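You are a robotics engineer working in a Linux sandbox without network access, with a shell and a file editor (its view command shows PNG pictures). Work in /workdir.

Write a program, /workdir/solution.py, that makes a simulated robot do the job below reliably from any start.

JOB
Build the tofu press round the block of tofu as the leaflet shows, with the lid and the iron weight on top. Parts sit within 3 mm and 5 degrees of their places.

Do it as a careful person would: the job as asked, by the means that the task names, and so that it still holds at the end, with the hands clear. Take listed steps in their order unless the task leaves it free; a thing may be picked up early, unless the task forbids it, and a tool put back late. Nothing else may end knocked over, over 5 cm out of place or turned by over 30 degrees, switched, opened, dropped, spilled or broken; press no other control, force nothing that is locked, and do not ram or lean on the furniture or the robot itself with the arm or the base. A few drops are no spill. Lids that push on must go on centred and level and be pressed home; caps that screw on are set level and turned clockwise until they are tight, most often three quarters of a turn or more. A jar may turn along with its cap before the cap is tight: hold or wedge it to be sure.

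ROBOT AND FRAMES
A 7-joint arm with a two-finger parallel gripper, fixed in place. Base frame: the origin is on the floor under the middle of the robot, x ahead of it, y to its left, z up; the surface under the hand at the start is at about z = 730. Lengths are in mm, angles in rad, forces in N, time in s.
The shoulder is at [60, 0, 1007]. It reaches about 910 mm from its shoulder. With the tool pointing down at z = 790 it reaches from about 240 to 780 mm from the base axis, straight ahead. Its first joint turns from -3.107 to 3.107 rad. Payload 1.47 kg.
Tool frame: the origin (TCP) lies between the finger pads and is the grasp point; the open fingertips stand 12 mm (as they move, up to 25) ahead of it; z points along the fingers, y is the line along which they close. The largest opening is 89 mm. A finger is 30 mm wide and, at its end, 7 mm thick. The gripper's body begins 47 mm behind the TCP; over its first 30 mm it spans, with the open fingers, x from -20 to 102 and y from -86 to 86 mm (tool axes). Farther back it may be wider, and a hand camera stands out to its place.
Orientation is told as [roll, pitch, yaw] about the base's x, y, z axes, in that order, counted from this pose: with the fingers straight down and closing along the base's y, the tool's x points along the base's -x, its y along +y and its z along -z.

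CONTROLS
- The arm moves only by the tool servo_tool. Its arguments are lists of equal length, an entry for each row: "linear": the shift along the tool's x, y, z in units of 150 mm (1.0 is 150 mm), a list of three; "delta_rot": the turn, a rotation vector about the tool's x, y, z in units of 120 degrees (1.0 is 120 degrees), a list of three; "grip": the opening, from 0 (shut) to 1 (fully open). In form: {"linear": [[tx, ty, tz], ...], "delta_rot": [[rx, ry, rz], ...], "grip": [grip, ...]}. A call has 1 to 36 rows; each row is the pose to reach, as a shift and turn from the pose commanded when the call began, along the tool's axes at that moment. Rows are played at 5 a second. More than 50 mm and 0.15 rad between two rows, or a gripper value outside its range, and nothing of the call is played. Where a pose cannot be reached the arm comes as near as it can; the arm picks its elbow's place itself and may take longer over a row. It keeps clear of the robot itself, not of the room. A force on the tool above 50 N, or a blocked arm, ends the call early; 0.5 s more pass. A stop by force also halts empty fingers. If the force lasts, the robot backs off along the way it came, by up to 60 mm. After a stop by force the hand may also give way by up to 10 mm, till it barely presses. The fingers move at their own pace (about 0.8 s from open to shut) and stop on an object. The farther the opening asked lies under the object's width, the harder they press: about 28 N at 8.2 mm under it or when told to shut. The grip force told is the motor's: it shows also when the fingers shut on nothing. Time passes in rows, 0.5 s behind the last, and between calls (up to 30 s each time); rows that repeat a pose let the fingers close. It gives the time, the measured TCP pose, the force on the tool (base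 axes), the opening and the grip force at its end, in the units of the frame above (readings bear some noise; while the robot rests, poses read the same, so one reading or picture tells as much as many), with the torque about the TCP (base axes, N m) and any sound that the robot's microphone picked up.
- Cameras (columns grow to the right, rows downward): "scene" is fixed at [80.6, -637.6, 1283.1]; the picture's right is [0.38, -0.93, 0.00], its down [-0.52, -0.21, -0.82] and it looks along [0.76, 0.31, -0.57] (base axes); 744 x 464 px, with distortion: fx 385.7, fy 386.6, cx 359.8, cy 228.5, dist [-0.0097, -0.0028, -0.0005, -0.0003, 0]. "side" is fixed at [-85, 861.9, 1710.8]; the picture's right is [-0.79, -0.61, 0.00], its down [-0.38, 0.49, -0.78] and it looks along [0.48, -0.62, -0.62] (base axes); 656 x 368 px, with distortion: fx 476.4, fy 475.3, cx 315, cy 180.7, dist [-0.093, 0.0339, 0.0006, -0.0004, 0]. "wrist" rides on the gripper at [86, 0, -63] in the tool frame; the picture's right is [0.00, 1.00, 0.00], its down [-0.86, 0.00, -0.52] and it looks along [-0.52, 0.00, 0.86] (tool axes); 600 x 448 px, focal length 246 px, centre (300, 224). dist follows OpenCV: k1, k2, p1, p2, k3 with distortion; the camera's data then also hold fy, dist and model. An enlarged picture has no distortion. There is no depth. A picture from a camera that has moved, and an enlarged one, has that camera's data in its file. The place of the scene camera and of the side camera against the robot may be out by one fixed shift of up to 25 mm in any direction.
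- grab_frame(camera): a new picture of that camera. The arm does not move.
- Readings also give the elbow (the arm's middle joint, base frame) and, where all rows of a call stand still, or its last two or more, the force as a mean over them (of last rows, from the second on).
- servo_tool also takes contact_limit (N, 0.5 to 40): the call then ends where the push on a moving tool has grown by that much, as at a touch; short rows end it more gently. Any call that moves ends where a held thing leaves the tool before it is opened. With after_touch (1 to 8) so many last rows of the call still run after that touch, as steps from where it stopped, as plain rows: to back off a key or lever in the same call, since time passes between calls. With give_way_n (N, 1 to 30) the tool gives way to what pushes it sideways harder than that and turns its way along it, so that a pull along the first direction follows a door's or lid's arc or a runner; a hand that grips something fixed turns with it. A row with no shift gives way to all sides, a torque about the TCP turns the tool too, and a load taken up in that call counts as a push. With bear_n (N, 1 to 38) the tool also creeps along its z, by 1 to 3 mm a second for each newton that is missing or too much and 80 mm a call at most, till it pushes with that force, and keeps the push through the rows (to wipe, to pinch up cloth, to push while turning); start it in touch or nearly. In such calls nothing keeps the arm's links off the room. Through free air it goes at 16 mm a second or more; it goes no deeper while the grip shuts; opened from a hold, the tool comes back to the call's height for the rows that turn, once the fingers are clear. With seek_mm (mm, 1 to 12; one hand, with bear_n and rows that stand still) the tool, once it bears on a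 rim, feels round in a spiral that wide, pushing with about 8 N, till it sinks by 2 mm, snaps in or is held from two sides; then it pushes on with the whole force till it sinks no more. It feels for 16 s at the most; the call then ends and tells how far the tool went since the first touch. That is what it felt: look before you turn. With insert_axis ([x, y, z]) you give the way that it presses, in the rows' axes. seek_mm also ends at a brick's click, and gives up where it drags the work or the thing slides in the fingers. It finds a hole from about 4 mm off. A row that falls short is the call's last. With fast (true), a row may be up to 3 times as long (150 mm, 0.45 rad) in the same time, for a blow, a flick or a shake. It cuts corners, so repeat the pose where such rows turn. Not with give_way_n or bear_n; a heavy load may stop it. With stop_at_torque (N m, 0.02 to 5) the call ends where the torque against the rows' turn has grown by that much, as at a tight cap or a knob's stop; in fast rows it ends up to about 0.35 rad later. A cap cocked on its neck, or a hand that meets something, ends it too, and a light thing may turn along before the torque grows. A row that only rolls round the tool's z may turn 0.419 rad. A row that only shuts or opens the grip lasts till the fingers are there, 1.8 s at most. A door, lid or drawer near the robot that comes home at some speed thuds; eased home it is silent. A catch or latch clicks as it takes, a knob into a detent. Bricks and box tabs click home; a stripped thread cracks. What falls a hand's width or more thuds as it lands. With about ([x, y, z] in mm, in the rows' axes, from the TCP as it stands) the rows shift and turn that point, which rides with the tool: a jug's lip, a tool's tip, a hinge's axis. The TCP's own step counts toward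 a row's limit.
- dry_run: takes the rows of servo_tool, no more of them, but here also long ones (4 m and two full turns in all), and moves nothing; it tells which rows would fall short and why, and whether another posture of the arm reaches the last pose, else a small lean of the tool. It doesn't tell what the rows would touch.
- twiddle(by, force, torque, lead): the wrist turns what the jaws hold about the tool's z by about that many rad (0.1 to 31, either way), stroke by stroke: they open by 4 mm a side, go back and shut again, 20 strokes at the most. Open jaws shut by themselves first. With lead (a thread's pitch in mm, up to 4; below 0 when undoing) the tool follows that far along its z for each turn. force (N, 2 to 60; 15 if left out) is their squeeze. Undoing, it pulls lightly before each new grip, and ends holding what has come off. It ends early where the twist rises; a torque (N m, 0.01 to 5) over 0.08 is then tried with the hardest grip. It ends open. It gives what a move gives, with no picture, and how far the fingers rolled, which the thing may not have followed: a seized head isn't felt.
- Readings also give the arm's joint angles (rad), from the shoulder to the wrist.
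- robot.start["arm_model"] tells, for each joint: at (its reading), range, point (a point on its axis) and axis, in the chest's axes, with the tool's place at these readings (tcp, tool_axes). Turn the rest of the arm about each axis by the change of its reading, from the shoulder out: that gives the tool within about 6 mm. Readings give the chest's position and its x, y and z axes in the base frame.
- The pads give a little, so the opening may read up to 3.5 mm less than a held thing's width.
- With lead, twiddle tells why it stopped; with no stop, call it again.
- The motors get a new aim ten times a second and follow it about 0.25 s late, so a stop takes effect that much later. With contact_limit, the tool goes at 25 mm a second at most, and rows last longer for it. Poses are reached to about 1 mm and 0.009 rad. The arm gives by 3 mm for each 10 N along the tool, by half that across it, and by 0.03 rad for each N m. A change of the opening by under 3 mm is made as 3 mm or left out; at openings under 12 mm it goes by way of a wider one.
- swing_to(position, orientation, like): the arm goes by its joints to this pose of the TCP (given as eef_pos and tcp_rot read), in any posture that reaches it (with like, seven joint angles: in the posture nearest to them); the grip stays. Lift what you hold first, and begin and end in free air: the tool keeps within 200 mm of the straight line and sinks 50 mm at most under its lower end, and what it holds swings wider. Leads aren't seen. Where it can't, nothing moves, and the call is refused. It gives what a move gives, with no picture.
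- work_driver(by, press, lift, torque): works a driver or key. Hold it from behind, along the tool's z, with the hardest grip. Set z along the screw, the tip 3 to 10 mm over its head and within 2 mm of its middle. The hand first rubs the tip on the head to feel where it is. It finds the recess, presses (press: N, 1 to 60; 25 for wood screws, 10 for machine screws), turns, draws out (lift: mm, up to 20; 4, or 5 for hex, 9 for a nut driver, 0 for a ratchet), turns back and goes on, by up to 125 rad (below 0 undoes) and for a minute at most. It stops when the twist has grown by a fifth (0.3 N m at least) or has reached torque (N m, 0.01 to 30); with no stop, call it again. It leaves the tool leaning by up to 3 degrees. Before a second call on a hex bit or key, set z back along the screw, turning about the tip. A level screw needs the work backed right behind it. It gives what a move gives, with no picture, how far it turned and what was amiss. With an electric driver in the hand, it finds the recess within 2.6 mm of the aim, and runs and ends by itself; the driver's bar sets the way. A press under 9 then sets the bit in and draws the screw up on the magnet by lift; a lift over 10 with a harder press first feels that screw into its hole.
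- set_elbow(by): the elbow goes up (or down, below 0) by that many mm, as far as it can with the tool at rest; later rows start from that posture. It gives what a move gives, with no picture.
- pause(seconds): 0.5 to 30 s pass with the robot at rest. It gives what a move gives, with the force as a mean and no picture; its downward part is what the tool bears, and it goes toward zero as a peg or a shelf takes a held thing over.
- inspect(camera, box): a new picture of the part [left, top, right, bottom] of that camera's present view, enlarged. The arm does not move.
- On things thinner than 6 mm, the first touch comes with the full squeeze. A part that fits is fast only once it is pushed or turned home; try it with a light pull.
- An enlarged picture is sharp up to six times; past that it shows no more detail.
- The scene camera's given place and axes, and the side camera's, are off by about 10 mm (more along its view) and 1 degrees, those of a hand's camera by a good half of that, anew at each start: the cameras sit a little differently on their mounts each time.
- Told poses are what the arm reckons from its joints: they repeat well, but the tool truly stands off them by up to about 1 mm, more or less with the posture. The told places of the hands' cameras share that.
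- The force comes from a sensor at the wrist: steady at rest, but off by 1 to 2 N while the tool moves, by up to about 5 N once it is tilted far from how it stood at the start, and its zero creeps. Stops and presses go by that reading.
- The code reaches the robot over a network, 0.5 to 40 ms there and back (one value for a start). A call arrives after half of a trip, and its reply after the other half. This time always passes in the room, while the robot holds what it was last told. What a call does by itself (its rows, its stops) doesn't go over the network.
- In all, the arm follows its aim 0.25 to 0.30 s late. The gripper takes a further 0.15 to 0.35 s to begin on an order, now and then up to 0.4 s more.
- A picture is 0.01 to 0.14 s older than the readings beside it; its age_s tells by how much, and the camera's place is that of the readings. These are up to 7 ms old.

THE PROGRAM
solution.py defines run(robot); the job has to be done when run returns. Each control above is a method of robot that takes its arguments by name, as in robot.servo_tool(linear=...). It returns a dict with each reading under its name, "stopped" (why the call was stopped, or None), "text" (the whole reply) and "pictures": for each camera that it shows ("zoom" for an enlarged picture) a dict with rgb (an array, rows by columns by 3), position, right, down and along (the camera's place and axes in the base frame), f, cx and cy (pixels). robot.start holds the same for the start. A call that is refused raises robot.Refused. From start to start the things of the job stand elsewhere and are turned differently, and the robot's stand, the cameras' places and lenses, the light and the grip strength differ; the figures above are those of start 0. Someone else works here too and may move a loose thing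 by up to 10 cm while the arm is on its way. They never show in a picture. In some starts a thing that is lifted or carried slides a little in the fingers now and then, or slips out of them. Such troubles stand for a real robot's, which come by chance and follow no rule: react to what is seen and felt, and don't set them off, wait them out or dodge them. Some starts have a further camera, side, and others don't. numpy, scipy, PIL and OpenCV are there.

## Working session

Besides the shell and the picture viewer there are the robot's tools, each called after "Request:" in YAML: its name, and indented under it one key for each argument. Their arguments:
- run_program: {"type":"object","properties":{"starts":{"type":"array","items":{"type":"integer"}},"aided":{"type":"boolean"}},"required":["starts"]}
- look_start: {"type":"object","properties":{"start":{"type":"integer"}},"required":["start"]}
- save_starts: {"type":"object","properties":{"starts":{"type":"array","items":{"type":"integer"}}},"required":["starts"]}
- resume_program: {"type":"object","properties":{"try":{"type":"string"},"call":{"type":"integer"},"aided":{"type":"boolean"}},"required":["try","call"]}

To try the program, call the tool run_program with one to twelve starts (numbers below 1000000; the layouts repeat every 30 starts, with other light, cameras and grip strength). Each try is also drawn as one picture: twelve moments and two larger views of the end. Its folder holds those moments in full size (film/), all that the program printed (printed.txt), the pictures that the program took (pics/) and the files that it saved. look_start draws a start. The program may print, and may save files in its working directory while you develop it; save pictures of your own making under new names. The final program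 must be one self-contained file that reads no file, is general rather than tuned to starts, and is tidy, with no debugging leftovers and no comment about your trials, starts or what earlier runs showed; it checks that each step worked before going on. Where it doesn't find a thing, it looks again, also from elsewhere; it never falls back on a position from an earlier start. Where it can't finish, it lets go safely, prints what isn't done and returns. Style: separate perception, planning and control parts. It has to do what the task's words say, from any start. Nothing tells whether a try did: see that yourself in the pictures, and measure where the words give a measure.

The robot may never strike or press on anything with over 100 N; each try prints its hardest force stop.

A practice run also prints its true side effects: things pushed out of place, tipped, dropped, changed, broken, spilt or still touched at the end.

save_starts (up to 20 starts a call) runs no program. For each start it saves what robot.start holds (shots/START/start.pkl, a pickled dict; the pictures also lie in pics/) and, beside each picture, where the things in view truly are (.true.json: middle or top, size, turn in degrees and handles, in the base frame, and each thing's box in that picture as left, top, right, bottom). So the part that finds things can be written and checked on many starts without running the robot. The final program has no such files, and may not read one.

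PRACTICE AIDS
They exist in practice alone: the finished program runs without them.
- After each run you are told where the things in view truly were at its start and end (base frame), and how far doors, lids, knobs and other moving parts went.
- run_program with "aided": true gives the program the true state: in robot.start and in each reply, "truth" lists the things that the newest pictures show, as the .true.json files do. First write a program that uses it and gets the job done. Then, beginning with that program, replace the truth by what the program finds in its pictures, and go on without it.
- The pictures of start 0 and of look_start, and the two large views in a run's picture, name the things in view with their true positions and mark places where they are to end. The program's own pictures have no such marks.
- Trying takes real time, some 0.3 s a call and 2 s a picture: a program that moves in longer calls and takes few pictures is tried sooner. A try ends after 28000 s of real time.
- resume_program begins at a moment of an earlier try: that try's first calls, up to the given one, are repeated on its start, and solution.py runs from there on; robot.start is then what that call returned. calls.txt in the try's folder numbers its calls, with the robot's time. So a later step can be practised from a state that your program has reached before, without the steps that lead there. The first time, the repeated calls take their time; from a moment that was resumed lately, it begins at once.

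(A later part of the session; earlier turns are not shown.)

```bash
cd /workdir && cat parts/55_grips.py parts/60_plan.py
```

```text
# =============================================================================
# Planning: the ways to hold each part
# =============================================================================

TWO_WAYS, ALL_ROUND = deg([0, 180]), deg(np.arange(0, 360, 15))
PAD = np.array([(x, 0, z) for x in np.linspace(-15, 15, 31) for z in np.linspace(-36, 0, 37)])
FLAT_DEPTH = 7.3


class Handling:
    """How a kind of part is gripped from above and put in.

    width: across the grip. opening: on the way in. top, depth: the fingers reach
    that deep under that height. offsets, spins: the grips to choose from.
    hovers: the heights over its place at which it is lined up. push, overshoot: it is
    seated with that force at most, and aimed that far under its place.
    """

    def __init__(self, width, opening, top, depth, offsets, spins, hovers, push, overshoot):
        self.width, self.opening, self.top, self.depth = width, opening, top, depth
        self.offsets, self.spins, self.hovers, self.push, self.overshoot = offsets, spins, hovers, push, overshoot


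HANDLING = {
    TOFU: Handling(56, FULL_OPENING, 0, 38, (0, -8, 8), TWO_WAYS, (45, 12), 2.0, 2.0),
    LONG: Handling(9, 36, 0, 15.5, (0, -15, 15, -30, 30), TWO_WAYS, (70, 14), 10.0, 1.8),
    SHORT: Handling(9, 36, 0, 15.5, (0,), TWO_WAYS, (80, 41), 10.0, 1.8),
    LID: Handling(18, 50, PEG_HEIGHT, 38, (0,), ALL_ROUND, (60, 30), 2.0, 0.0),
    RING: Handling(56, FULL_OPENING, 0, 23, (0,), ALL_ROUND, (68, 14), 3.0, 0.5),
}


class Grip:
    """A way to hold a part.

    pose: the tool in the part's frame. width: between the pads. opening, parting: on
    the way in and out. settle: how the part moves as the fingers shut on it.
    shallow: only the fingertips hold it.
    """

    def __init__(self, shape, pose, width, opening, parting, cost, settle=np.eye(4), shallow=False):
        self.shape, self.pose, self.cost, self.settle, self.shallow = shape, pose, cost, settle, shallow
        self.width, self.opening, self.parting = width, opening, parting
        self.play = 0.03 if shallow else 0.02 if shape is TOFU else 0.005

    def tool(self, part):
        return part.pose @ self.settle @ self.pose

    def squared(self, pose):
        """The nearest tool pose in the part's frame at which both pads lie flat on it."""
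        across = unit(pose[:3, 1] * (1, 1, 0)) if self.shape in (LID, RING) else self.pose[:3, 1]
        slip = self.pose[:3, 3] @ self.pose[:3, 1] - pose[:3, 3] @ across
        return rigid(rotation(np.cross(pose[:3, 1], across)) @ pose[:3, :3], pose[:3, 3] + slip * across)


def pinch(width, depth, backward, pitch):
    """The tool over a face at z = 0 that its fingers pass by `depth`, and the x of the pad's points below the face."""
    pose = tool_pose(NONE, np.pi * backward, deg(pitch))
    pad = carry(pose, PAD + Z * fingertip(width))
    drop = -depth - pad[:, 2].min()
    return raised(pose, drop), pad[pad[:, 2] + drop < 0, 0]


def pitch_cost(pitch):
    return 0.4 * abs(pitch) - 0.3 * min(pitch, 0)


def top_grips(shape):
    """Grips from above, with which a part can go into its place. The fingers may tip a board toward them."""
    handling = HANDLING[shape]
    leans = (0, -3, 3, -5, 5, -7, 7, -10, 10) if shape in BOARDS else (0,)
    for pitch in range(-10, 56, 5):
        pose, bite = pinch(handling.width, handling.depth + 2 * abs(np.sin(deg(pitch))), False, pitch)
        for offset, spin, lean in itertools.product(handling.offsets, handling.spins, leans):
            tipped = about((0, -np.sign(lean) * THICKNESS / 2, -shape.size[2]), turn(X, deg(lean)))
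            yield Grip(shape, level(offset, 0, handling.top, spin) @ shift(-bite.mean()) @ pose, handling.width,
                       handling.opening, handling.width + 12,
                       pitch_cost(pitch) + 0.25 * abs(offset) + 2.0 * abs(lean), tipped)


def fingertip_touches():
    """The (cost, pose) pairs of the shut fingers just over the middle of a face."""
    for pitch, spin in itertools.product((0, 15, 30, 45), ALL_ROUND[::6]):
        pose, bite = pinch(0, 1.0, False, pitch)
        yield pitch_cost(pitch), turn(Z, spin) @ shift(-bite.mean(), 0, 6) @ pose


def flat_grips(board):
    """Grips on a board that lies on a face: across its height, or across the tab between a slot and its end.

    A board held by a tab can be turned upright.
    """
    length, _, height = board.size
    tab = length / 2 - board.slot_x - SLOT_WIDTH / 2
    outward = Z if board.slots_up else -Z
    for side, backward, pitch in itertools.product((-1, 1), (False, True), range(-25, 61, 5)):
        normal = Y * side
        face = rigid(np.c_[np.cross(Z, normal), Z, normal], normal * THICKNESS / 2 - Z * height / 2)
        pose, bite = pinch(height, FLAT_DEPTH, backward, pitch)
        for offset in (0, -20, 20):
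            yield Grip(board, face @ shift(offset - bite.mean()) @ pose, height, FULL_OPENING, FULL_OPENING,
                       pitch_cost(pitch) + 0.25 * abs(offset), shallow=True)
        pose, bite = pinch(tab, FLAT_DEPTH, backward, pitch)
        for end in (-1, 1):
            place = normal * THICKNESS / 2 + X * end * (length - tab) / 2 - Z * SLOT_DEPTH
            face = rigid(np.c_[outward, np.cross(normal, outward), normal], place)
            start = max(2.5, 14 - np.ptp(bite) / 2) if board.slots_up else 2.5
            yield Grip(board, face @ shift(start - bite.min()) @ pose, tab, tab + 2.8, tab + 2.8,
                       15 + 0.1 * abs(pitch) - 0.3 * min(pitch, 0), shallow=True)


def dragging_grips(tofu):
    """Grips that reach farther than one that lifts: near the tofu's end, leaning over it, or at a slant.

    Fingers that shut at a slant turn the tofu.
    """
    breadth, depth = tofu.size[1], 40.0
    for pitch, roll in itertools.product(range(0, 61, 10), (0, -15, 15, -21, 21, -26, 26)):
        cos, sin = np.cos(deg(roll)), abs(np.sin(deg(roll)))
        width = breadth * cos + depth * sin
        pose, bite = pinch(width, (depth * cos - breadth * sin) / 2, False, pitch)
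        pose = shift(-bite.mean(), 0, -depth / 2) @ turn(X, deg(roll)) @ pose
        for offset, slant, spin in itertools.product((0, 20, 35), (0, -12, 12, -24, 24), TWO_WAYS):
            end = turn(Z, spin) @ shift(offset)
            cost = 0.2 * pitch + 0.5 * abs(roll) + 0.1 * offset + 0.6 * abs(slant)
            yield Grip(tofu, end @ pose, width, FULL_OPENING, FULL_OPENING, cost, about(end[:3, 3], turn(Z, deg(slant))))
# =============================================================================
# Planning: clearance, routes and the choice of a grip
# =============================================================================

INSERT, REST, DRAG = "insert", "rest", "drag"


def box_points(low, high, spacing):
    """Points on the faces of a box."""
    axes = [np.linspace(a, b, int(np.ceil((b - a) / spacing)) + 1) for a, b in zip(low, high)]
    grid = np.stack(np.meshgrid(*axes), -1).reshape(-1, 3)
    return grid[np.any(np.isclose(grid, low) | np.isclose(grid, high), axis=1)]


def solid_points(boxes, spacing):
    return np.vstack([carry(pose, box_points(-half, half, spacing)) for pose, half in boxes])


HAND_BODY = np.vstack([box_points((-20, -86, -77), (20, 86, -47), 18), box_points((20, -45, -90), (105, 45, -47), 18),
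                       box_points((-55, -60, -170), (60, 60, -77), 25), box_points((-50, -50, -300), (50, 50, -170), 35)])


@functools.lru_cache(maxsize=64)
def hand_points(opening):
    return np.vstack([solid_points(finger_boxes(np.eye(4), opening), 8), HAND_BODY])


def clearance(points, boxes, table):
    """The least distance of the points from the boxes and the table; below zero where they collide."""
    least = points[:, 2].min() - table
    low, high = points.min(0), points.max(0)
    for pose, half in boxes:
        if np.linalg.norm(np.clip(pose[:3, 3], low, high) - pose[:3, 3]) - np.linalg.norm(half) < least:
            least = min(least, box_distances(points, pose, half).min())
    return least


def cheapest(options, further_cost, bound=np.inf):
    """The (cost, choice) pair that is cheapest once its further cost, which takes time to work out, is added."""
    best = bound, None
    for cost, choice in sorted(options, key=lambda option: option[0]):
        if cost >= best[0]:
            break
        cost += further_cost(choice)
        if cost < best[0]:
            best = cost, choice
    return best


class Planner:
    def __init__(self, scene, kinematics):
        self.scene, self.kinematics = scene, kinematics

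    def room(self, points, poses, without=()):
        cloud = np.vstack([carry(pose, points) for pose in poses])
        return clearance(cloud, self.scene.boxes(without), self.scene.table)

    # ---- routes

    def pulled_in(self, tool, margin=8.0):
        """The pose, moved toward the robot as far as its reach calls for."""
        inward = unit((self.kinematics.shoulder - tool[:3, 3]) * (1, 1, 0))
        for distance in range(0, 300, 2):
            pose = shift(*inward * distance) @ tool
            if self.kinematics.spare_reach(pose) >= margin:
                return pose
        return tool

    def rise(self, tool, height, step=12.0):
        """A path straight up, which bends toward the robot only where its reach ends."""
        heights = np.linspace(0, height, int(height / step) + 2)[1:]
        return [self.pulled_in(raised(tool, h), 2.5) for h in heights]

    def route(self, start, end, opening, part=None, step=30.0):
        """A path for the hand, and the part that it holds, that is within reach and keeps clear; or None."""
        points, held = hand_points(opening), np.eye(4)
        if part is not None:
            held = inverse(start) @ part.pose
            points = np.vstack([points, solid_points(part.shape.boxes(held), 15)])
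        needed = min(15.0, *(self.room(points, [pose], [part]) - 2 for pose in (start, end)))
        reach = min(3.0, *(self.kinematics.spare_reach(pose) - 0.5 for pose in (start, end)))
        best = 12.0, None
        for rise, radius in ((None, None), (0, None), (0, 620), (40, 620), (40, 520), (100, 520), (180, 450)):
            stops = [start, end]
            if rise is not None:
                top = max(start[2, 3], end[2, 3]) + rise
                middle = [self.pulled_in(self.at_radius(raised(p, top - p[2, 3]), radius)) for p in stops]
                stops = [start, *middle, end]
            path = [pose for a, b in zip(stops, stops[1:]) if gap(a, b)[0] > 1 or b is end
                    for pose in self.kinematics.path(a, b, step, held)]
            short = max(0, reach - min(map(self.kinematics.spare_reach, path)))
            short += 100 * max(0, max(abs(self.kinematics.wrist_turn(p)) for p in path[1:]) - 2.95)
            short += max(0, needed - min(self.room(points, path[i:i + 3], [part]) for i in range(0, len(path), 3)))
            if short < best[0]:
                best = short, path
            if short == 0:
                break
        return best[1]

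    @staticmethod
    def at_radius(tool, radius):
        distance = np.hypot(*tool[:2, 3])
        if radius is None or distance <= radius:
            return tool
        return shift(*tool[:2, 3] * (radius / distance - 1)) @ tool

    # ---- what a pose costs

    def reach_cost(self, tools):
        """The cost of a set of tool poses to the arm; infinite if one is out of its reach."""
        spare = min(map(self.kinematics.spare_reach, tools))
        wrist = max(abs(self.kinematics.wrist_turn(tool)) for tool in tools)
        if spare < 3 or wrist > MAX_WRIST_TURN or max(tool[2, 2] for tool in tools) > -np.cos(deg(63)):
            return np.inf
        return 0.6 * max(0, 18 - spare) + 4 * max(0, 7 - spare) + 8 * max(0, wrist - 2.0) + 0.5 * wrist

    def room_cost(self, tools, opening, part):
        """The cost of how near the hand comes to anything but the part; infinite if it collides."""
        room = self.room(hand_points(opening), tools, [part])
        return np.inf if room < 1.0 else 0.8 * max(0, 15 - room) + 3 * max(0, 4 - room)

    def pick_cost(self, part, grip):
        tool = grip.tool(part)
        if depth_inside(carry(tool, hand_points(grip.opening)), part.shape.boxes(part.pose)) > -1.0:
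            return np.inf
        failures = sum(np.all(np.less(gap(grip.pose, pose), (12, 0.2))) for pose in part.failed_grips)
        way_in = [tool, raised(tool, 18), backed(tool, 25), backed(tool, 55)]
        return 20 * failures + self.room_cost(way_in, grip.opening, part)

    # ---- where a held part can go: each gives the least cost, and the choice or None

    def goal(self, place, spin):
        return self.scene.slab @ place @ turn(Z, spin)

    def best_place(self, part, grip, grasp):
        """A free place in the press, and which way round the part goes in."""
        def tools(choice):
            tool = self.goal(*choice) @ grasp
            return [tool, raised(tool, HANDLING[part.shape].hovers[0] + 10), backed(tool, 30)]

        spins = ALL_ROUND if part.shape is RING else TWO_WAYS
        options = [(self.reach_cost(tools(choice)) + 8 - 0.01 * np.hypot(*self.goal(*choice)[:2, 3]), choice)
                   for choice in itertools.product(self.scene.free_places(part), spins)]
        return cheapest(options, lambda choice: self.room_cost(tools(choice), grip.parting, part))

    def best_rest(self, part, grip, grasp):
        """A pose on a bare spot of the table: upright, or else flat with the board's top toward the robot."""
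        shape, options = part.shape, []
        radius = np.hypot(*shape.size[::2]) / 2
        for roll in (0, 90, -90) if shape in BOARDS else (0,):
            lying = shape.lying(deg(roll), self.scene.table)
            if (lying @ grasp)[2, 2] > -np.cos(deg(63)):
                continue
            for (room, spot), yaw in itertools.product(self.scene.spots, ALL_ROUND[::2]):
                rest = level(*spot[:2], 0, yaw) @ lying
                tool = rest @ grasp
                cost = self.reach_cost([tool, raised(tool, 90)]) + max(0, radius + 30 - room)
                cost += 2 * abs(self.kinematics.wrist_turn(tool))
                if roll:
                    cost += 80 + 20 * (1 + rest[:2, 2] @ unit(spot[:2]))
                if room > radius - 10:
                    options.append((cost, rest))

        def further_cost(rest):
            room = clearance(solid_points(shape.boxes(rest), 15), self.scene.boxes([part]), -np.inf)
            return np.inf if room < 15 else max(0, 50 - room) + self.room_cost([rest @ grasp], grip.parting, part)

        return cheapest(options, further_cost)

    def best_drag(self, part, grip, grasp):
        """A tool pose on the way to which the tofu slides nearer and turns its end to the robot."""
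        start = part.pose @ grip.settle
        inward = unit((self.kinematics.shoulder - start[:3, 3]) * (1, 1, 0))
        outline, options = solid_points(part.shape.boxes(np.eye(4)), 15), []
        for distance, heading, yaw in itertools.product((30, 70, 120), deg([0, -35, 35]), deg([0, -20, 20, -40, 40])):
            end = shift(*rotation(Z * heading) @ inward * distance) @ start @ turn(Z, yaw)
            cost = 0.3 * (130 - distance * np.cos(heading)) + 25 * abs(end[:3, 1] @ inward)
            options.append((cost, end @ grasp))

        def further_cost(end):
            path = self.kinematics.path(start @ grasp, end, 8, inverse(grasp))
            cloud = np.vstack([carry(tool @ inverse(grasp), outline) for tool in path[::3]])
            if clearance(cloud, self.scene.boxes([part]), -np.inf) < 5:
                return np.inf
            return self.reach_cost(path[2:]) + self.room_cost(path[::3], grip.parting, part)

        return cheapest(options, further_cost)

    def best_touch(self, part):
        """A tool pose from which the fingertips can bear on the top of a part."""
        tools = [(cost, part.pose @ pose) for cost, pose in fingertip_touches()]
        options = [(cost + self.reach_cost([tool, raised(tool, 45)]), tool) for cost, tool in tools]
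        return cheapest(options, lambda tool: self.room_cost([tool], 0, part))

    def overhead_view(self):
        """A tool pose whose camera stands straight over the slab, with the slab's long way across the picture."""
        slab = self.scene.slab
        tools = [view_pose(slab[:3, 3], yaw_of(slab) + deg(yaw), deg(15), 270, deg(16)) for yaw in (90, -90)]
        return self.pulled_in(min(tools, key=lambda tool: abs(self.kinematics.wrist_turn(tool))))

    # ---- the choice of a grip

    def plan(self, part):
        """The cost, grip and purpose of the best next move of a part; the grip is None if there is none."""
        shape = part.shape
        ways = [(0, INSERT, top_grips, self.best_place), (50, REST, top_grips, self.best_rest)]
        if shape in BOARDS:
            ways.append((60, REST, flat_grips, self.best_rest))
        if shape is TOFU:
            ways.append((90, DRAG, dragging_grips, self.best_drag))
        best = np.inf, None, None
        for detour, purpose, grips, onward in ways:
            def further_cost(grip):
                cost = self.pick_cost(part, grip)
                return cost + onward(part, grip, grip.pose)[0] if cost < np.inf else cost

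            if detour < best[0]:
                options = [(detour + grip.cost + self.reach_cost([grip.tool(part), raised(grip.tool(part), 15)]), grip)
                           for grip in grips(shape)]
                cost, grip = cheapest(options, further_cost, best[0])
                if grip is not None:
                    best = cost, grip, purpose
        return best
```

```bash
cd /workdir && cat parts/80_job.py
```

```text
# =============================================================================
# The job
# =============================================================================

SURVEY = ((-30, 90), (-330, 90), (-250, 270), (30, 270), (330, 270), (250, 90))
SLAB_VIEWS = ((90, -25, 290), (130, 10, 230), (180, 0, 290), (270, -25, 290), (270, 30, 270))
SURVEY_HEIGHT = 1100.0
CARRY_HEIGHT = 118.0
LOOKING_OPENING = 14.0
TOFU_SQUEEZE = 7.0
LIGHT_TOUCH = 2.0
MAX_MOVES = 60


class Job:
    def __init__(self, robot):
        self.arm = Arm(robot)
        self.scene = Scene()
        self.planner = Planner(self.scene, self.arm.kinematics)
        self.surveyed = False
        self.part = self.grip = self.purpose = self.grasp = None
        self.holding, self.unloaded, self.mishaps = False, 0.0, 0

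    # ---- moving

    def fingers_hold(self):
        """Whether the part is between the fingers. Tofu is held so lightly that its weight has to tell."""
        arm, width = self.arm, self.grip.width
        if self.part.shape is TOFU:
            return arm.reading["grasp_force"] > 0.8 or self.unloaded - arm.force[2] > 1.8
        return arm.reading["grasp_force"] > 1.5 and -5 < arm.width - width < 6

    def felt(self, stopped):
        """Follows the held part through a move, and notices when it is gone."""
        if self.holding:
            self.part.pose = self.arm.pose @ inverse(self.grasp)
            if not self.fingers_hold():
                self.arm.settle()
            if not self.fingers_hold():
                self.holding = False
                raise Trouble(f"the {self.part.name} slipped out of the fingers")
        return stopped

    def follow(self, path, **options):
        stopped = self.felt(self.arm.follow(path, **options))
        if stopped:
            raise Trouble(f"a move was {stopped}")

    def go(self, target):
        path = self.planner.route(self.arm.aim, target, self.arm.opening, self.part if self.holding else None)
        if path is None:
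            raise Trouble("there is no clear way")
        self.follow(path)

    def creep(self, target, limit):
        """A short straight move that ends at a touch. Returns whether there was one."""
        arm, before = self.arm, self.arm.force
        stopped = self.felt(arm.follow(arm.kinematics.path(arm.aim, target, 5), contact_limit=limit))
        return bool(stopped) or np.linalg.norm(arm.force - before) > limit

    def rise(self, height):
        if height > 1:
            self.follow(self.planner.rise(self.arm.aim, height))

    # ---- looking

    def look(self, shape, pose, margin=12.0):
        return self.arm.close_up(shape.corners(pose), self.scene.mount, margin)

    def wide_view(self):
        view = self.arm.picture()
        if self.holding:
            view.load = self.part.shape.boxes(view.tool @ inverse(self.grasp), 4.0)
        return view

    def stand_back(self):
        """Rises for wide views. Empty fingers are then nearly shut, so that they hide the least."""
        self.rise(self.scene.table + 220 - self.arm.pose[2, 3])
        if not self.holding:
            self.arm.opening = LOOKING_OPENING

    def survey(self, nudge=0.0):
        """Wide views of the whole table."""
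        arm, views = self.arm, []
        self.stand_back()
        self.follow(self.planner.rise(arm.aim, max(SURVEY_HEIGHT - arm.pose[2, 3], 1), 30))
        for y, yaw in SURVEY:
            pose = self.planner.pulled_in(tool_pose((540 + nudge, y, SURVEY_HEIGHT - abs(nudge)), deg(yaw + nudge / 4)))
            if self.surveyed or not arm.swing(pose):
                self.go(pose)
            self.surveyed = True
            views.append(self.wide_view())
        return views

    def views_round(self, pose, distance=340):
        """Three views of a place on the table, from different sides."""
        self.stand_back()
        point, views = np.r_[pose[:2, 3], self.scene.table + 40], []
        for yaw in np.arctan2(point[1], point[0]) + deg([100, 180, 260]):
            self.go(self.planner.pulled_in(view_pose(point, yaw, 0, distance, 0.5 if self.holding else 0.25)))
            views.append(self.wide_view())
        return views

    def calibrate(self):
        """Finds the slab, and with it the camera's mount. Returns the map of the table."""
        scene = self.scene
        for nudge in (0, 60, -60):
            wide_views, close_views = self.survey(nudge), []
            if scene.spot_slab(wide_views):
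                for yaw, pitch, distance in SLAB_VIEWS:
                    self.go(self.planner.pulled_in(view_pose(scene.slab[:3, 3], deg(yaw), deg(pitch), distance)))
                    close_views.append(self.look(SLAB, scene.slab, 25))
                if scene.calibrate(close_views, wide_views):
                    return TableMap(wide_views, scene.mount)
        raise Stuck("the slab was not found")

    def search_on(self, views=()):
        """Surveys the table anew for as long as something has no known place. Views just taken are used too."""
        scene = self.scene
        for nudge in (60, -60, 0):
            if scene.missing():
                scene.find_missing(TableMap([*views, *self.survey(nudge)], scene.mount))
                views = ()
        if scene.missing():
            raise Stuck(f"the {scene.missing()[0]} was not found")

    def take_stock(self, pose):
        """Looks afresh at everything round a place where something went amiss."""
        scene, held = self.scene, self.part if self.holding else None
        views = self.views_round(pose)
        table_map = TableMap(views, scene.mount, area_round(pose, 250))
        scene.forget_moved(views, pose, held)
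        scene.find_missing(table_map, margin=0.1)
        if not scene.press_lost:
            scene.forget_knocked(views)
        self.search_on(views)
        for part in scene.loose():
            if part is not held and part.shape is scene.loose()[0].shape:
                scene.adopt(part)

    def sight(self, part, views):
        """Fits a loose part afresh; if it lies askew, to the earlier views as well."""
        views.append(self.look(part.shape, part.pose, 20))
        fit = self.scene.track(part, views[-1:])
        if fit.score < 0.55:
            raise Trouble(f"the {part.name} is not where it was")
        if tilt_of(fit.pose) > deg(10) and len(views) > 1:
            fit = self.scene.track(part, views, fit.pose, NEAR_REACHES)
        part.pose = fit.pose

    def sight_held(self):
        """Finds how the part lies between the fingers. Returns whether it was made out."""
        part = self.part
        view = self.look(part.shape, part.pose)
        self.felt(None)
        fit = self.scene.track_held(part, view, self.grip)
        if fit is None or fit.score < 0.4:
            return False
        part.pose, self.grasp = fit.pose, inverse(fit.pose) @ view.tool
        return True

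    def sight_press(self):
        """Fits the press afresh from where the hand is. Returns the views that show it, if there are any."""
        views = [self.look(SLAB, self.scene.slab)]
        return views if self.scene.track_press(views) else []

    def sight_press_from_above(self):
        """From straight above, an error in height does not pass for one sideways."""
        scene = self.scene
        for _ in range(2):
            self.rise(scene.table + 150 - self.arm.pose[2, 3])
            self.go(self.planner.overhead_view())
            views = self.sight_press()
            if views:
                scene.track_slab(views)
                return views
            self.take_stock(scene.slab)
        return self.sight_press_from_round()

    def sight_press_from_round(self):
        views = self.views_round(self.scene.slab, 270)
        self.scene.track_press(views)
        self.scene.track_slab(views)
        return views

    # ---- taking and letting go

    def approach(self, part, grip):
        """Brings the open fingers round a part, looking at it on the way."""
        self.arm.opening, views = grip.opening, []
        for distance in (120, 50, 18)[:2 + grip.shallow]:
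            self.go(self.planner.pulled_in(backed(grip.tool(part), distance), 3))
            self.sight(part, views)
        if not self.arm.kinematics.reaches(grip.tool(part), 0.0):
            raise Trouble(f"the {part.name} lies farther off than it seemed")
        if self.creep(grip.tool(part), 3.0) and gap(self.arm.pose, grip.tool(part))[0] > 3.5:
            raise Trouble(f"the fingers met something on their way to the {part.name}")

    def take(self):
        arm, part, grip = self.arm, self.part, self.grip
        part.failed_grips.append(grip.pose)
        self.approach(part, grip)
        self.unloaded = arm.force[2]
        if arm.grip(grip.width - TOFU_SQUEEZE if part.shape is TOFU else 0):
            arm.grip(arm.opening)
        if not self.fingers_hold():
            raise Trouble(f"the {part.name} is not between the fingers")
        part.failed_grips.pop()
        part.pose, grip.settle = part.pose @ grip.settle, np.eye(4)
        self.holding, self.grasp, self.mishaps = True, inverse(part.pose) @ arm.pose, 0

    def lift(self):
        self.rise(self.scene.table + CARRY_HEIGHT - self.part.corners()[:, 2].min())
        self.sight_held()

    def release(self):
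        """Opens the fingers and draws them back the way they came."""
        self.holding = False
        self.arm.let_go(self.grip.parting)
        self.creep(self.planner.pulled_in(backed(self.arm.aim, 30), 1), 8.0)
        self.rise(45)

    def drag(self):
        """Slides the tofu nearer. Where it only shifts in the fingers, the move goes on."""
        arm = self.arm
        end = self.planner.best_drag(self.part, self.grip, self.grasp)[1]
        for _ in range(0 if end is None else 8):
            stopped = arm.follow(arm.kinematics.path(arm.aim, end, 8, inverse(self.grasp)), contact_limit=8.0)
            self.part.pose = arm.pose @ inverse(self.grasp)
            if not stopped or "left the tool" not in stopped or not self.fingers_hold():
                break
        self.release()

    def set_down(self):
        """Sets the held part on a bare spot of the table, from where it can be taken with a better grip."""
        rest = self.planner.best_rest(self.part, self.grip, self.grasp)[1]
        if rest is None:
            raise Stuck(f"there is no place to set the {self.part.name} down")
        self.go(self.planner.pulled_in(raised(rest, 90) @ self.grasp))
        for height in (30, 8):
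            self.sight_held()
            self.creep(raised(rest, height) @ self.grasp, 3.0)
        self.felt(self.arm.lower(self.arm.aim, 16, LIGHT_TOUCH))
        self.release()
        self.part.pose = rest

    # ---- building in

    def line_up(self, choice, height):
        """Holds the part at a height over its place, as the pictures of both show it."""
        for _ in range(4):
            if self.creep(raised(self.planner.goal(*choice), height) @ self.grasp, 3.0):
                return False
            if not (self.sight_held() and self.sight_press()):
                return False
            distance, angle = gap(self.part.pose, raised(self.planner.goal(*choice), height))
            if distance < 2.0 and angle < 0.012:
                return True
        return distance < 3.0 and angle < 0.025

    def seat(self, choice, beside):
        """Lowers the part till it bears, wiggling it if it catches, and looks whether it is home."""
        arm, part, goal, handling = self.arm, self.part, self.planner.goal(*choice), HANDLING[self.part.shape]
        foot = -Z * (SLOT_DEPTH if part.shape is SHORT else part.shape.size[2])
        miss = carry(goal, foot) + beside - carry(part.pose, foot)
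        top = rigid(arm.aim[:3, :3], arm.pose[:3, 3] + miss * (1, 1, 0))
        floor = top[2, 3] + miss[2] - handling.overshoot
        self.felt(arm.lower(top, top[2, 3] - floor, LIGHT_TOUCH))
        for radius in (1.8, 2.4):
            if part.shape is not TOFU and arm.pose[2, 3] > top[2, 3] - 11:
                self.felt(arm.wiggle(radius, 2.5))
        if part.shape in BOARDS or arm.pose[2, 3] > floor + 3:
            self.felt(arm.lower(arm.aim, max(arm.pose[2, 3] - floor, 1.5), handling.push))
        if part.shape in (LID, RING) and is_home(part.shape, part.pose, goal):
            return True
        return self.sight_held() and self.sight_press() and is_home(part.shape, part.pose, self.planner.goal(*choice))

    def insert(self):
        """Puts the held part into its place. Returns False if that cannot be done with this grip.

        A part that stays caught is tried again a little toward its lower side.
        """
        part, hovers, beside = self.part, HANDLING[self.part.shape].hovers, np.zeros(3)
        for _ in range(5):
            choice = self.planner.best_place(part, self.grip, self.grasp)[1]
            if choice is None:
                break
            self.go(self.planner.pulled_in(raised(self.planner.goal(*choice), hovers[0] + 25) @ self.grasp, 3))
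            if not self.sight_press():
                self.take_stock(self.scene.slab)
            elif all(self.line_up(choice, height) for height in hovers):
                if self.seat(choice, beside):
                    self.release()
                    return True
                if part.shape is not TOFU and tilt_of(part.pose) > deg(1):
                    beside += 1.3 * unit(part.pose[:3, 2] * (1, 1, 0))
            self.lift()
        return False

    def check(self, part):
        """Looks whether the part that was let go sits in its place; if in doubt, from other sides too."""
        scene = self.scene
        views = self.sight_press_from_above() if part.shape in (LID, RING) else self.sight_press()
        if not scene.confirm(part, views) and not scene.confirm(part, views + self.sight_press_from_round()):
            part.misfits += 1
            raise Trouble(f"the {part.name} does not sit in its place")

    def sight_tofu(self):
        """Looks straight down into the press; if in doubt, from other sides too. Returns the tofu's miss."""
        views = self.sight_press_from_above()
        miss = self.scene.tofu_miss(views)
        return self.scene.tofu_miss(views + self.sight_press_from_round()) if miss is None else miss

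    def nudge_tofu(self, move):
        """Draws the shut fingertips over the tofu's top, so that it slides with them."""
        arm, tool = self.arm, self.planner.best_touch(self.scene.tofu)[1]
        if tool is None:
            raise Stuck("the tofu cannot be reached to centre it")
        arm.opening = 0
        self.go(raised(tool, 45))
        if not self.creep(tool, 3.0):
            arm.lower(arm.aim, 12, LIGHT_TOUCH)
            arm.rub(np.outer(np.clip(np.arange(-4, 13) / 10, 0, 1), move), 3.5)
        self.rise(50)

    def centre_tofu(self):
        """Sees to it that the tofu lies in the middle, clear of where the boards go down.

        It gives a little before it follows the fingers; how much, each nudge tells.
        """
        tofu, give, way = self.scene.tofu, 2.8, NONE
        for allowed in (1.7, 1.2, 1.4, 1.6, 1.8, 2.2, 2.6):
            miss = self.sight_tofu()
            if miss is None:
                tofu.place = tofu.pose = None
                raise Trouble("the tofu is no longer on the slab")
            if np.linalg.norm(miss) < allowed:
                return
            give, way = np.clip(give - 0.8 * miss @ way, 1.0, 6.0), -unit(miss)
            self.nudge_tofu(give * way - miss)
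        raise Trouble("the tofu is not in the middle")

    def inspect_press(self):
        """A last look from all sides, with the hand clear."""
        scene, views = self.scene, self.sight_press_from_round()
        for part in (*scene.boards, scene.ring):
            if not (scene.track_seated(part, views) and is_home(part.shape, part.pose, scene.slab @ part.place, 1.35)):
                part.place = None
                raise Stuck(f"the {part.name} has left its place")

    # ---- the order of work

    def choose(self):
        """The next part in the leaflet's order, and how to grip it; of two like boards, the easier one."""
        loose = self.scene.loose()
        plans = [(*self.planner.plan(part), part) for part in loose if part.shape is loose[0].shape]
        _, self.grip, self.purpose, self.part = min(plans, key=lambda plan: plan[0])
        if self.grip is None:
            raise Stuck(f"the {self.part.name} cannot be gripped where it lies")

    def move(self):
        """Takes the next part, unless one is still in the fingers, and brings it a step on."""
        if not self.holding:
            self.search_on()
            if self.scene.tofu_shows():
                self.centre_tofu()
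            self.choose()
            self.take()
        if self.purpose == DRAG:
            self.drag()
            return
        self.lift()
        if self.purpose == INSERT and self.mishaps < 4 and self.insert():
            self.check(self.part)
        else:
            self.purpose = REST
            self.set_down()

    def recover(self):
        """After a mishap with empty fingers: draws back and finds out where things are now."""
        if self.arm.opening < self.grip.parting:
            self.arm.grip(self.grip.parting)
        self.creep(self.planner.pulled_in(backed(self.arm.aim, 40), 1), 10.0)
        self.take_stock(self.scene.slab if self.part.pose is None else self.part.pose)

    def build(self):
        scene = self.scene
        table_map = self.calibrate()
        scene.spots = table_map.bare_spots(scene.table, scene.grey)
        scene.find_missing(table_map)
        self.search_on()
        unsure = False
        for _ in range(MAX_MOVES):
            try:
                if unsure:
                    self.recover()
                    unsure = False
                if not scene.loose():
                    self.inspect_press()
                    return
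                self.move()
            except Trouble as trouble:
                print(f"Trying again: {trouble}.")
                self.mishaps += 1
                unsure = not self.holding
        raise Stuck("too many tries failed")

    def give_up(self):
        """Leaves the hand empty and clear of the table."""
        arm = self.arm
        with contextlib.suppress(Trouble, Stuck):
            if self.holding and self.purpose != DRAG:
                self.lift()
                self.set_down()
        with contextlib.suppress(Trouble):
            if self.holding:
                arm.follow(arm.kinematics.path(arm.aim, raised(arm.aim, -350), 5), contact_limit=3.0)
                self.release()
            arm.follow(self.planner.rise(arm.aim, 100))


def run(robot):
    job = Job(robot)
    try:
        job.build()
        print("Done: the press is built, with the lid and the weight on top.")
    except (Stuck, Trouble) as reason:
        job.give_up()
        print(f"Not done, because {reason}. Not in place:", ", ".join(part.name for part in job.scene.loose()))
```

```bash
cd /workdir && cat parts/45_scene.py parts/50_kin.py
```

```text
# =============================================================================
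# Perception: what is where
# =============================================================================

ON_TABLE = (12, 12, 1.0, FIXED, FIXED, 0.15)
STANDING = (12, 12, 2.5, 0.003, 0.003, 0.15)
LOOSE = (12, 12, 10, 0.15, 0.15, 0.15)
UNCALIBRATED = (12, 12, 12, 0.03, 0.03, 0.15)
BUILT_IN = (3, 3, 1.2, 0.003, 0.003, 0.03)
SEATED = (3, 3, 2, 0.02, 0.03, 0.05)
ON_SLAB = (4, 4, 0.7, 0.005, 0.005, 0.05)
UNMOVED = (0.3, 0.2, 1, 0.002, 0.005, 0.005)
UNDER_WALLS = (2, 2, 1, 0.002, 0.002, 0.01)
WIDE_REACHES = (10, 6, 3, 1.5, 1.5)
NEAR_REACHES = (5, 3, 1.5, 1.5)
SLIDES = [(sink, swing) for swing in (0, -7, 7) for sink in (0, 4, 9, 14)]

# The ways a part may lie, the usual one first: (roll in degrees, height over the table).
BOARD_RESTS = ((0, 8), (0, 0), (90, 0), (90, 20), (110, 0), (70, 0), (0, 24))
RESTS = {
    TOFU: ((0, 4), (0, 26), (90, 4)),
    LONG: BOARD_RESTS,
    SHORT: BOARD_RESTS,
    LID: ((0, 0), (0, 16), (0, 74), (0, 96), (110, 0)),
    RING: ((0, 0), (0, 12), (0, 26), (0, 90), (90, 0)),
}


class Part:
    """A part of the press: where it is, and the places on the slab that it may take."""

    def __init__(self, shape, places):
        self.shape, self.places = shape, places
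        self.name = shape.name
        self.pose = None
        self.place = None
        self.failed_grips = []
        self.misfits = 0

    def corners(self):
        return self.shape.corners(self.pose)


def looks_right(shape, colour):
    """Whether a colour, taken against the slab's grey, can be that of the part."""
    bright, red, blue = colour
    if shape is RING:
        return bright < -0.5
    if shape is TOFU:
        return red < 0.13 and (bright > 0.0 or bright > -0.6 and red > -0.04 and 0.05 < red - blue < 0.34)
    return looks_like_wood(*colour)


def face_points(shape, pose):
    """Points spread over the part's upper face."""
    up = np.argmax(np.abs(pose[2, :3]))
    spread = [np.linspace(-0.33, 0.33, 4) if k != up else [0.5 * np.sign(pose[2, up])] for k in range(3)]
    return carry(pose, np.array(list(itertools.product(*spread))) * shape.size - Z * shape.size[2] / 2)


def middle_of(shape, pose):
    return carry(pose, -Z * shape.size[2] / 2)


def flipped(shape, pose):
    """The same outline, upside down."""
    return pose @ about(-Z * shape.size[2] / 2, turn(X, np.pi))


def levelled(pose, z=None):
    return level(pose[0, 3], pose[1, 3], pose[2, 3] if z is None else z, yaw_of(pose))


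def facing(pose, like):
    """The pose of a symmetric thing, or that pose turned end for end, whichever is nearer to another."""
    return pose @ turn(Z, np.pi * (pose[:3, 0] @ like[:3, 0] < 0))


def is_home(shape, pose, goal, slack=1.0):
    """Whether a part is in its place, with some margin left for what the pictures cannot tell."""
    miss = (middle_of(shape, pose) - middle_of(shape, goal)) / slack
    angle = (tilt_of(pose) if shape is RING else gap(facing(pose, goal), goal)[1]) / slack
    return np.hypot(*miss[:2]) < (1.8 if shape is RING else 2.2) and -4.5 < miss[2] < 2.3 and angle < deg(1.6 if shape in BOARDS else 3.5)


def area_round(pose, reach):
    return [(centre - reach, centre + reach) for centre in pose[:2, 3]]


class Scene:
    def __init__(self):
        self.mount = NOMINAL_MOUNT
        self.table = TABLE_Z
        self.slab = self.rack = self.leaflet = self.grey = None
        self.spots = []
        wall, lid = LONG.size[2] - GROOVE_DEPTH, TOFU_HEIGHT + LID_THICKNESS
        self.tofu = Part(TOFU, [shift(z=TOFU_HEIGHT)])
        grooves = [shift(0, s * GROOVE_Y, wall) for s in (-1, 1)]
        slots = [level(s * SLOT_X, 0, wall, deg(90)) for s in (-1, 1)]
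        self.boards = [Part(LONG, grooves), Part(LONG, grooves), Part(SHORT, slots), Part(SHORT, slots)]
        self.lid = Part(LID, [shift(z=lid)])
        self.ring = Part(RING, [shift(z=lid + RING_HEIGHT)])
        self.parts = [self.tofu, *self.boards, self.lid, self.ring]
        self.racked = [(board, place) for board, (_, place) in zip(self.boards, RACK_PLACES)]
        self.press_lost = False

    def placed(self):
        return [part for part in self.parts if part.place is not None]

    def loose(self):
        return [part for part in self.parts if part.place is None]

    def missing(self):
        return ["slab"] * self.press_lost + [part.name for part in self.parts if part.pose is None]

    def free_places(self, part):
        taken = [other.place for other in self.placed()]
        return [place for place in part.places if not any(place is t for t in taken)]

    def set_slab(self, pose):
        """The parts that are built in move with the slab."""
        for part in self.placed():
            part.pose = pose @ inverse(self.slab) @ part.pose
        self.slab = pose

    def boxes(self, without=(), grow=0.0):
        """Everything known that stands on the table."""
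        things = [(SLAB, self.slab), (RACK, self.rack)] + [(p.shape, p.pose) for p in self.parts if p not in without]
        boxes = [b for shape, pose in things if pose is not None and shape not in without
                 for b in shape.boxes(pose, grow)]
        if self.leaflet is not None:
            sheet = self.leaflet @ rigid(np.c_[X, np.cross(LEAFLET_UP, X), LEAFLET_UP])
            boxes.append((sheet @ shift(0, 20, 150), np.array([210, 22, 150]) + grow))
        return boxes

    def press(self):
        """The slab with the parts that are built in, as one shape."""
        members = [(part.shape, inverse(self.slab) @ part.pose) for part in self.placed()]
        return joined("press", SLAB.size, [(SLAB, np.eye(4)), *members])

    # ---- following things from picture to picture

    def track(self, part, views, guess=None, reaches=WIDE_REACHES):
        """Fits a part near where it was last seen. A rigid part is taken as upright if that fits as well."""
        guess = part.pose if guess is None else guess
        blockers = self.boxes([part], 1.5)
        fit = fit_shape(part.shape, guess, views, self.mount, LOOSE, blockers, reaches)
        if part.shape is not TOFU and min(tilt_of(guess), tilt_of(fit.pose)) < deg(4):
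            start = levelled(guess if tilt_of(guess) < deg(4) else fit.pose)
            upright = fit_shape(part.shape, start, views, self.mount, STANDING, blockers, reaches)
            if upright.score > fit.score - 0.04:
                return upright
        return fit

    def track_held(self, part, view, grip):
        """Fits a part between the pads, where it can only slide and swing.

        Tofu is as narrow as the grip. The lid's edges are easily taken for those
        of the walls behind it, so it counts as unmoved unless a slide fits far better.
        """
        shape = make_tofu(view.opening) if part.shape is TOFU else part.shape
        pose = view.tool @ inverse(grip.squared(inverse(part.pose) @ view.tool))
        across = view.tool[:3, 1]
        up = max(pose[:3, :3].T, key=lambda axis: abs(axis[2]) - abs(axis @ across))
        up = up * np.sign(up[2])
        pads = rigid(np.c_[np.cross(across, up), across, up], carry(view.tool, Z * (fingertip(view.opening) - 10)))
        held = inverse(pads) @ pose
        model = joined(shape.name, shape.size, [(shape, held)])
        freedom = (5, 1.2, 4, grip.play, 0.08, 0.1 if shape is LID else grip.play + 0.008)
        blockers, best = self.boxes([part], 1.0), None
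        for sink, swing in SLIDES:
            guess = pads @ turn(Y, deg(swing)) @ shift(z=-sink)
            fit = fit_shape(model, guess, [view], self.mount, freedom, blockers, (6, 3, 1.5, 1.5))
            if fit.seen > 15 and (best is None or fit.score > best.score + 0.02):
                best = fit
            if best and best.score > 0.72 and gap(pads, best.pose)[0] < 2.5:
                break
        if best and shape is LID:
            unmoved = fit_shape(model, pads, [view], self.mount, UNMOVED, blockers, (1.5, 1.5))
            best = unmoved if unmoved.score > best.score - 0.15 else best
        if best:
            best.pose = best.pose @ held
        return best

    def track_press(self, views):
        """Fits the slab with what is built on it. Returns whether it is about where it was."""
        anchor = levelled(self.slab, self.table + SLAB_HEIGHT)
        fit = fit_shape(self.press(), self.slab, views, self.mount, BUILT_IN,
                        self.boxes([SLAB, *self.placed()], 2.0), NEAR_REACHES, anchor=anchor)
        found = fit.score >= (0.5 if len(views) == 1 else 0.45)
        if found:
            self.set_slab(fit.pose)
        return found

    def track_slab(self, views):
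        """Fits the slab by itself, in views that show it on both sides of the walls, since these may lean."""
        fit = fit_shape(SLAB, levelled(self.slab), views, self.mount, UNDER_WALLS, self.boxes([SLAB], 1.0), (3, 2, 1.5))
        found = fit.score > 0.65 and fit.seen > 22
        if found:
            self.slab = fit.pose
        return found

    # ---- calibrating

    def sight_slab(self, view, area):
        """Where the slab seems to be in one view, before the camera is calibrated."""
        fits = self.search(TableMap([view], self.mount, area), SLAB, shift(z=SLAB_HEIGHT), np.pi, UNCALIBRATED, count=2)
        return next((fit for fit in fits if fit.seen > 100 and fit.score > 0.36), None)

    def spot_slab(self, views):
        fits = [fit for fit in (self.sight_slab(view, WORK_AREA) for view in views) if fit]
        if fits:
            self.slab = levelled(max(fits, key=lambda fit: fit.score * min(fit.seen, 250)).pose, TABLE_Z + SLAB_HEIGHT)
        return bool(fits)

    def calibrate(self, close_views, wide_views):
        """Finds how the hand camera sits on its mount, and the table's height, from views of the slab."""
        sightings = [(view, self.sight_slab(view, area_round(self.slab, 160))) for view in close_views]
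        sightings = [(view, facing(fit.pose, self.slab)) for view, fit in sightings if fit and fit.score > 0.55]
        if len(sightings) < 4:
            return False
        views, poses = zip(*sightings)
        mount, slab, error = hand_eye(views, poses, self.slab)
        fit = fit_shape(SLAB, slab, [*views, *wide_views], mount, (20, 20, 0.2, FIXED, FIXED, 0.1), (),
                        (3, 2, 1.5, 1.5), (3, 3, 3, 0.006, 0.006, 0.006))
        if error > 1.0 or fit.score < 0.3:
            return False
        self.slab, self.mount, self.table = fit.pose, fit.mount, fit.pose[2, 3] - SLAB_HEIGHT
        middle = np.array([(x, y, 0) for x in range(-45, 46, 15) for y in (-18, -8, 8, 18)])
        self.grey = surface_colour(carry(self.slab, middle), views, self.mount)
        return True

    # ---- searching

    def search(self, table_map, shape, rest, sweep, freedom=ON_TABLE, without=(), count=3):
        """Fits of the likeliest places of a shape, the best first."""
        blockers = self.boxes([shape, *without], 1.5)
        fits = [fit_shape(shape, guess, table_map.views, self.mount, freedom, blockers, (8, 4, 2, 1.5))
                for guess in table_map.candidates(shape, raised(rest, self.table), sweep, count)]
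        return sorted((fit for fit in fits if fit.seen > 15), key=lambda fit: -fit.score)

    def find_press(self, table_map):
        """Finds the slab again, with what is built on it."""
        fits = self.search(table_map, self.press(), shift(z=SLAB_HEIGHT), 2 * np.pi, without=[SLAB, *self.placed()])
        if not fits or fits[0].score < 0.45:
            return False
        self.set_slab(facing(fits[0].pose, self.slab))
        return True

    def find_leaflet(self, table_map):
        fits = self.search(table_map, LEAFLET, np.eye(4), 2 * np.pi)
        if fits and fits[0].score > 0.35:
            self.leaflet = fits[0].pose

    def find_rack(self, table_map):
        """Finds the rack, with the boards that last stood in it."""
        members = [(RACK, np.eye(4))] + [(board.shape, place) for board, place in self.racked]
        fits = self.search(table_map, joined(RACK.name, RACK.size, members), shift(z=RACK.size[2]), 2 * np.pi,
                           without=[RACK, *self.boards])
        if fits and fits[0].score > 0.42:
            self.rack = fits[0].pose
            for board, place in self.racked:
                if board.pose is None:
                    board.pose = self.rack @ place

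    def is_plausible(self, part, pose, views):
        """Whether the part can lie there: over the table, not inside another thing, and in its own colour."""
        shape = part.shape
        points = np.vstack([face_points(shape, pose), middle_of(shape, pose)])
        if depth_inside(points, self.boxes([part])) > 2.5 or shape.corners(pose)[:, 2].min() < self.table - 6:
            return False
        colour = surface_colour(points[:-1], views, self.mount, self.boxes([part]))
        return colour is not None and looks_right(shape, colour - self.grey)

    def fits_of(self, part, table_map):
        """Fits of the ways that a part may lie, a list for each, and last of any way that a wooden one may have fallen."""
        shape = part.shape
        for roll, height in RESTS[shape]:
            sweep = 2 * np.pi if roll else np.pi * (shape is not RING)
            freedom = LOOSE if roll or height > 8 or shape is TOFU else STANDING
            yield self.search(table_map, shape, shape.lying(deg(roll), height), sweep, freedom, [part], 6)
        if shape not in (TOFU, RING):
            wood = WoodMap(table_map, self.grey, self.boxes([part, RACK, SLAB], 2.5))
            yield [self.track(part, table_map.views, guess) for guess in wood.candidates(shape)]

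    def find_part(self, part, table_map, margin):
        """Takes the best plausible fit; a good upright one ends the search."""
        shape, views, best = part.shape, table_map.views, None
        least = 0.42 if shape in (LID, RING) else 0.52
        for fits in self.fits_of(part, table_map):
            for fit in fits:
                better = fit.score > (best.score + 0.02 if best else least)
                if better and fit.seen > 15 and self.is_plausible(part, fit.pose, views):
                    best = fit
            if best and best.score > least + 0.1 and tilt_of(best.pose) < deg(10):
                break
        if best and best.score > least + margin:
            guesses = [best.pose, flipped(shape, best.pose)][:1 + (shape in BOARDS)]
            part.pose = max((self.track(part, views, guess, NEAR_REACHES) for guess in guesses), key=lambda f: f.score).pose
            part.failed_grips = []

    def find_missing(self, table_map, margin=0.0):
        """Searches for everything whose place is not known. With a margin, only clear fits of the parts count."""
        if self.press_lost:
            self.press_lost = not self.find_press(table_map)
        if self.leaflet is None:
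            self.find_leaflet(table_map)
        if self.rack is None:
            self.find_rack(table_map)
        for part in self.loose():
            if part.pose is None:
                self.find_part(part, table_map, margin)

    def forget_moved(self, views, centre, held=None):
        """Follows what has been pushed a little near a place, and forgets where the things that have gone were."""
        def near(pose):
            return pose is not None and np.hypot(*(pose - centre)[:2, 3]) < 260

        if near(self.slab):
            self.press_lost = not (self.track_press(views) or self.track_slab(views))
        loose = [part for part in self.loose() if part is not held and part.pose is not None]
        if near(self.rack):
            places = [(part, inverse(self.rack) @ part.pose) for part in loose if part.shape in BOARDS]
            self.racked = [(b, place) for b, place in places if tilt_of(place) < 0.1 and np.abs(place[:3, 3]).max() < 85]
            fit = fit_shape(RACK, self.rack, views, self.mount, ON_TABLE, self.boxes([RACK], 1.5), WIDE_REACHES)
            self.rack = fit.pose if fit.score > 0.4 else None
        for part in loose:
            if near(part.pose):
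                fit = self.track(part, views)
                if fit.seen > 15:
                    part.pose = fit.pose if fit.score > 0.5 and self.is_plausible(part, fit.pose, views) else None

    def forget_knocked(self, views):
        """No longer counts as built in the walls that have been knocked out of their places."""
        for board in self.boards:
            if board.place is not None:
                fit = self.fit_seated(board, views)
                if fit.seen > 60 and (fit.score < 0.4 or not is_home(board.shape, fit.pose, self.slab @ board.place, 2.2)):
                    board.place = board.pose = None

    def tofu_shows(self):
        """Whether the tofu is on the slab, and nothing but the walls near it."""
        covers = [part for part in (*self.loose(), self.lid)
                  if np.all(np.abs(carry(inverse(self.slab), middle_of(part.shape, part.pose))[:2]) < (110, 75))]
        return self.tofu.place is not None and not covers

    # ---- judging

    def adopt(self, part):
        """Counts a loose part as built in if it sits in one of its free places; with less margin after misfits."""
        for place in self.free_places(part):
            if is_home(part.shape, part.pose, self.slab @ place, np.clip(0.85 + 0.15 * part.misfits, 1.0, 1.3)):
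                part.place, part.pose = place, facing(self.slab @ place, part.pose)
                return True
        return False

    def fit_seated(self, part, views):
        return fit_shape(part.shape, part.pose, views, self.mount, SEATED, self.boxes([part], 1.0), NEAR_REACHES)

    def track_seated(self, part, views):
        """Fits a part that should be in the press. Returns whether the views show it."""
        fit = self.fit_seated(part, views)
        if fit.score >= 0.45:
            part.pose = fit.pose
        return fit.score >= 0.45

    def tofu_miss(self, views):
        """How far the tofu on the slab lies from its place, or None if the views do not show it."""
        tofu, home = self.tofu, self.slab @ self.tofu.place
        best = None
        for guess in (tofu.pose, *(home @ shift(x) for x in (0, -10, 10, -20, 20, -30, 30))):
            fit = fit_shape(TOFU, guess, views, self.mount, ON_SLAB, self.boxes([tofu], 1.0), (6, 3, 1.5, 1.5))
            if fit.score > (best.score if best else 0.55):
                best = fit
            if fit.score > 0.8:
                break
        if best is None:
            return None
        tofu.pose = levelled(best.pose, home[2, 3])
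        return (tofu.pose - home)[:3, 3]

    def confirm(self, part, views):
        return self.track_seated(part, views) and self.adopt(part)

# =============================================================================
# Planning: reach, paths and view points
# =============================================================================

MAX_WRIST_TURN = 2.7


class Kinematics:
    """What the arm can reach with its elbow up, from the arm model of the start."""

    def __init__(self, start):
        model = start["arm_model"]
        points, axes = np.array(model["point"]), np.array(model["axis"])
        self.shoulder = points[1] + start["chest position"]
        self.upper = np.linalg.norm(points[3] - points[1])
        self.fore = np.linalg.norm(points[5] - points[3])
        to_tcp = np.array(model["tcp"]) - points[5]
        self.hand = to_tcp @ axes[6]
        self.offset = np.linalg.norm(to_tcp - self.hand * axes[6])

    def wrist(self, tool):
        """The wrist's centre from the shoulder, and the outward direction across the tool."""
        flange = tool[:3, 3] - self.hand * tool[:3, 2] - self.shoulder
        outward = unit(flange - (flange @ tool[:3, 2]) * tool[:3, 2])
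        return flange - self.offset * outward, outward

    def spare_reach(self, tool):
        stretch = np.linalg.norm(self.wrist(tool)[0])
        return min(self.upper + self.fore - stretch, stretch - 200.0)

    def wrist_turn(self, tool):
        """The last joint's angle: 0 with the hand camera on the far side."""
        outward = self.wrist(tool)[1]
        return np.arctan2(np.cross(outward, tool[:3, 0]) @ tool[:3, 2], outward @ tool[:3, 0])

    def reaches(self, tool, margin=4.0):
        return self.spare_reach(tool) >= margin and abs(self.wrist_turn(tool)) <= MAX_WRIST_TURN

    def posture(self, tool):
        """Rough joint angles of the plain, elbow-up posture."""
        centre = self.wrist(tool)[0]
        return [float(np.arctan2(centre[1], centre[0])), 0.0, 0.0, 1.8, 0.0, 1.4, float(self.wrist_turn(tool))]

    def path(self, start, end, step=30.0, held=np.eye(4)):
        """Poses from start to end, turning the way round that the last joint allows.

        The frame `held`, fixed to the tool, goes straight and only turns about
        the vertical, apart from the difference between its two tilts.
        """
        a, b = start @ held, end @ held
        relative = Rotation.from_matrix(b[:3, :3] @ a[:3, :3].T)
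        quaternion = relative.as_quat()
        yaw = wrap(2 * np.arctan2(quaternion[2], quaternion[3]))
        lean = rotvec(rotation(-Z * yaw) @ relative.as_matrix())
        azimuth = wrap(np.arctan2(end[1, 3], end[0, 3]) - np.arctan2(start[1, 3], start[0, 3]))
        wanted = azimuth - (self.wrist_turn(end) - self.wrist_turn(start))
        if abs(wanted - yaw) > np.pi + 0.5:
            yaw += 2 * np.pi * np.sign(wanted - yaw)
        angle = np.hypot(yaw, np.linalg.norm(lean))
        travel = np.linalg.norm(b[:3, 3] - a[:3, 3]) + angle * np.linalg.norm(held[:3, 3])
        count = int(max(travel / step, angle / 0.11)) + 3
        shares = np.cumsum(np.minimum(np.minimum(np.arange(count), np.arange(count)[::-1]) + 1.0, 2.0))
        back = inverse(held)
        return [rigid(rotation(Z * yaw * s) @ rotation(lean * s) @ a[:3, :3], a[:3, 3] + s * (b - a)[:3, 3]) @ back
                for s in shares / shares[-1]]


def tool_pose(place, yaw, pitch=0.0):
    """Fingers down, turned by yaw; a positive pitch swings the camera's view toward straight down."""
    return rigid(rotation(Z * yaw) @ TOOL_DOWN @ rotation(Y * pitch), place)


def view_pose(point, yaw, pitch, distance, off_axis=0.25):
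    """The tool pose that shows a point in the part of the picture that the fingers leave free."""
    pose = tool_pose(NONE, yaw, pitch)
    seen = carry(NOMINAL_MOUNT, distance * np.array([0, -np.sin(off_axis), np.cos(off_axis)]))
    pose[:3, 3] = point - pose[:3, :3] @ seen
    return pose
```

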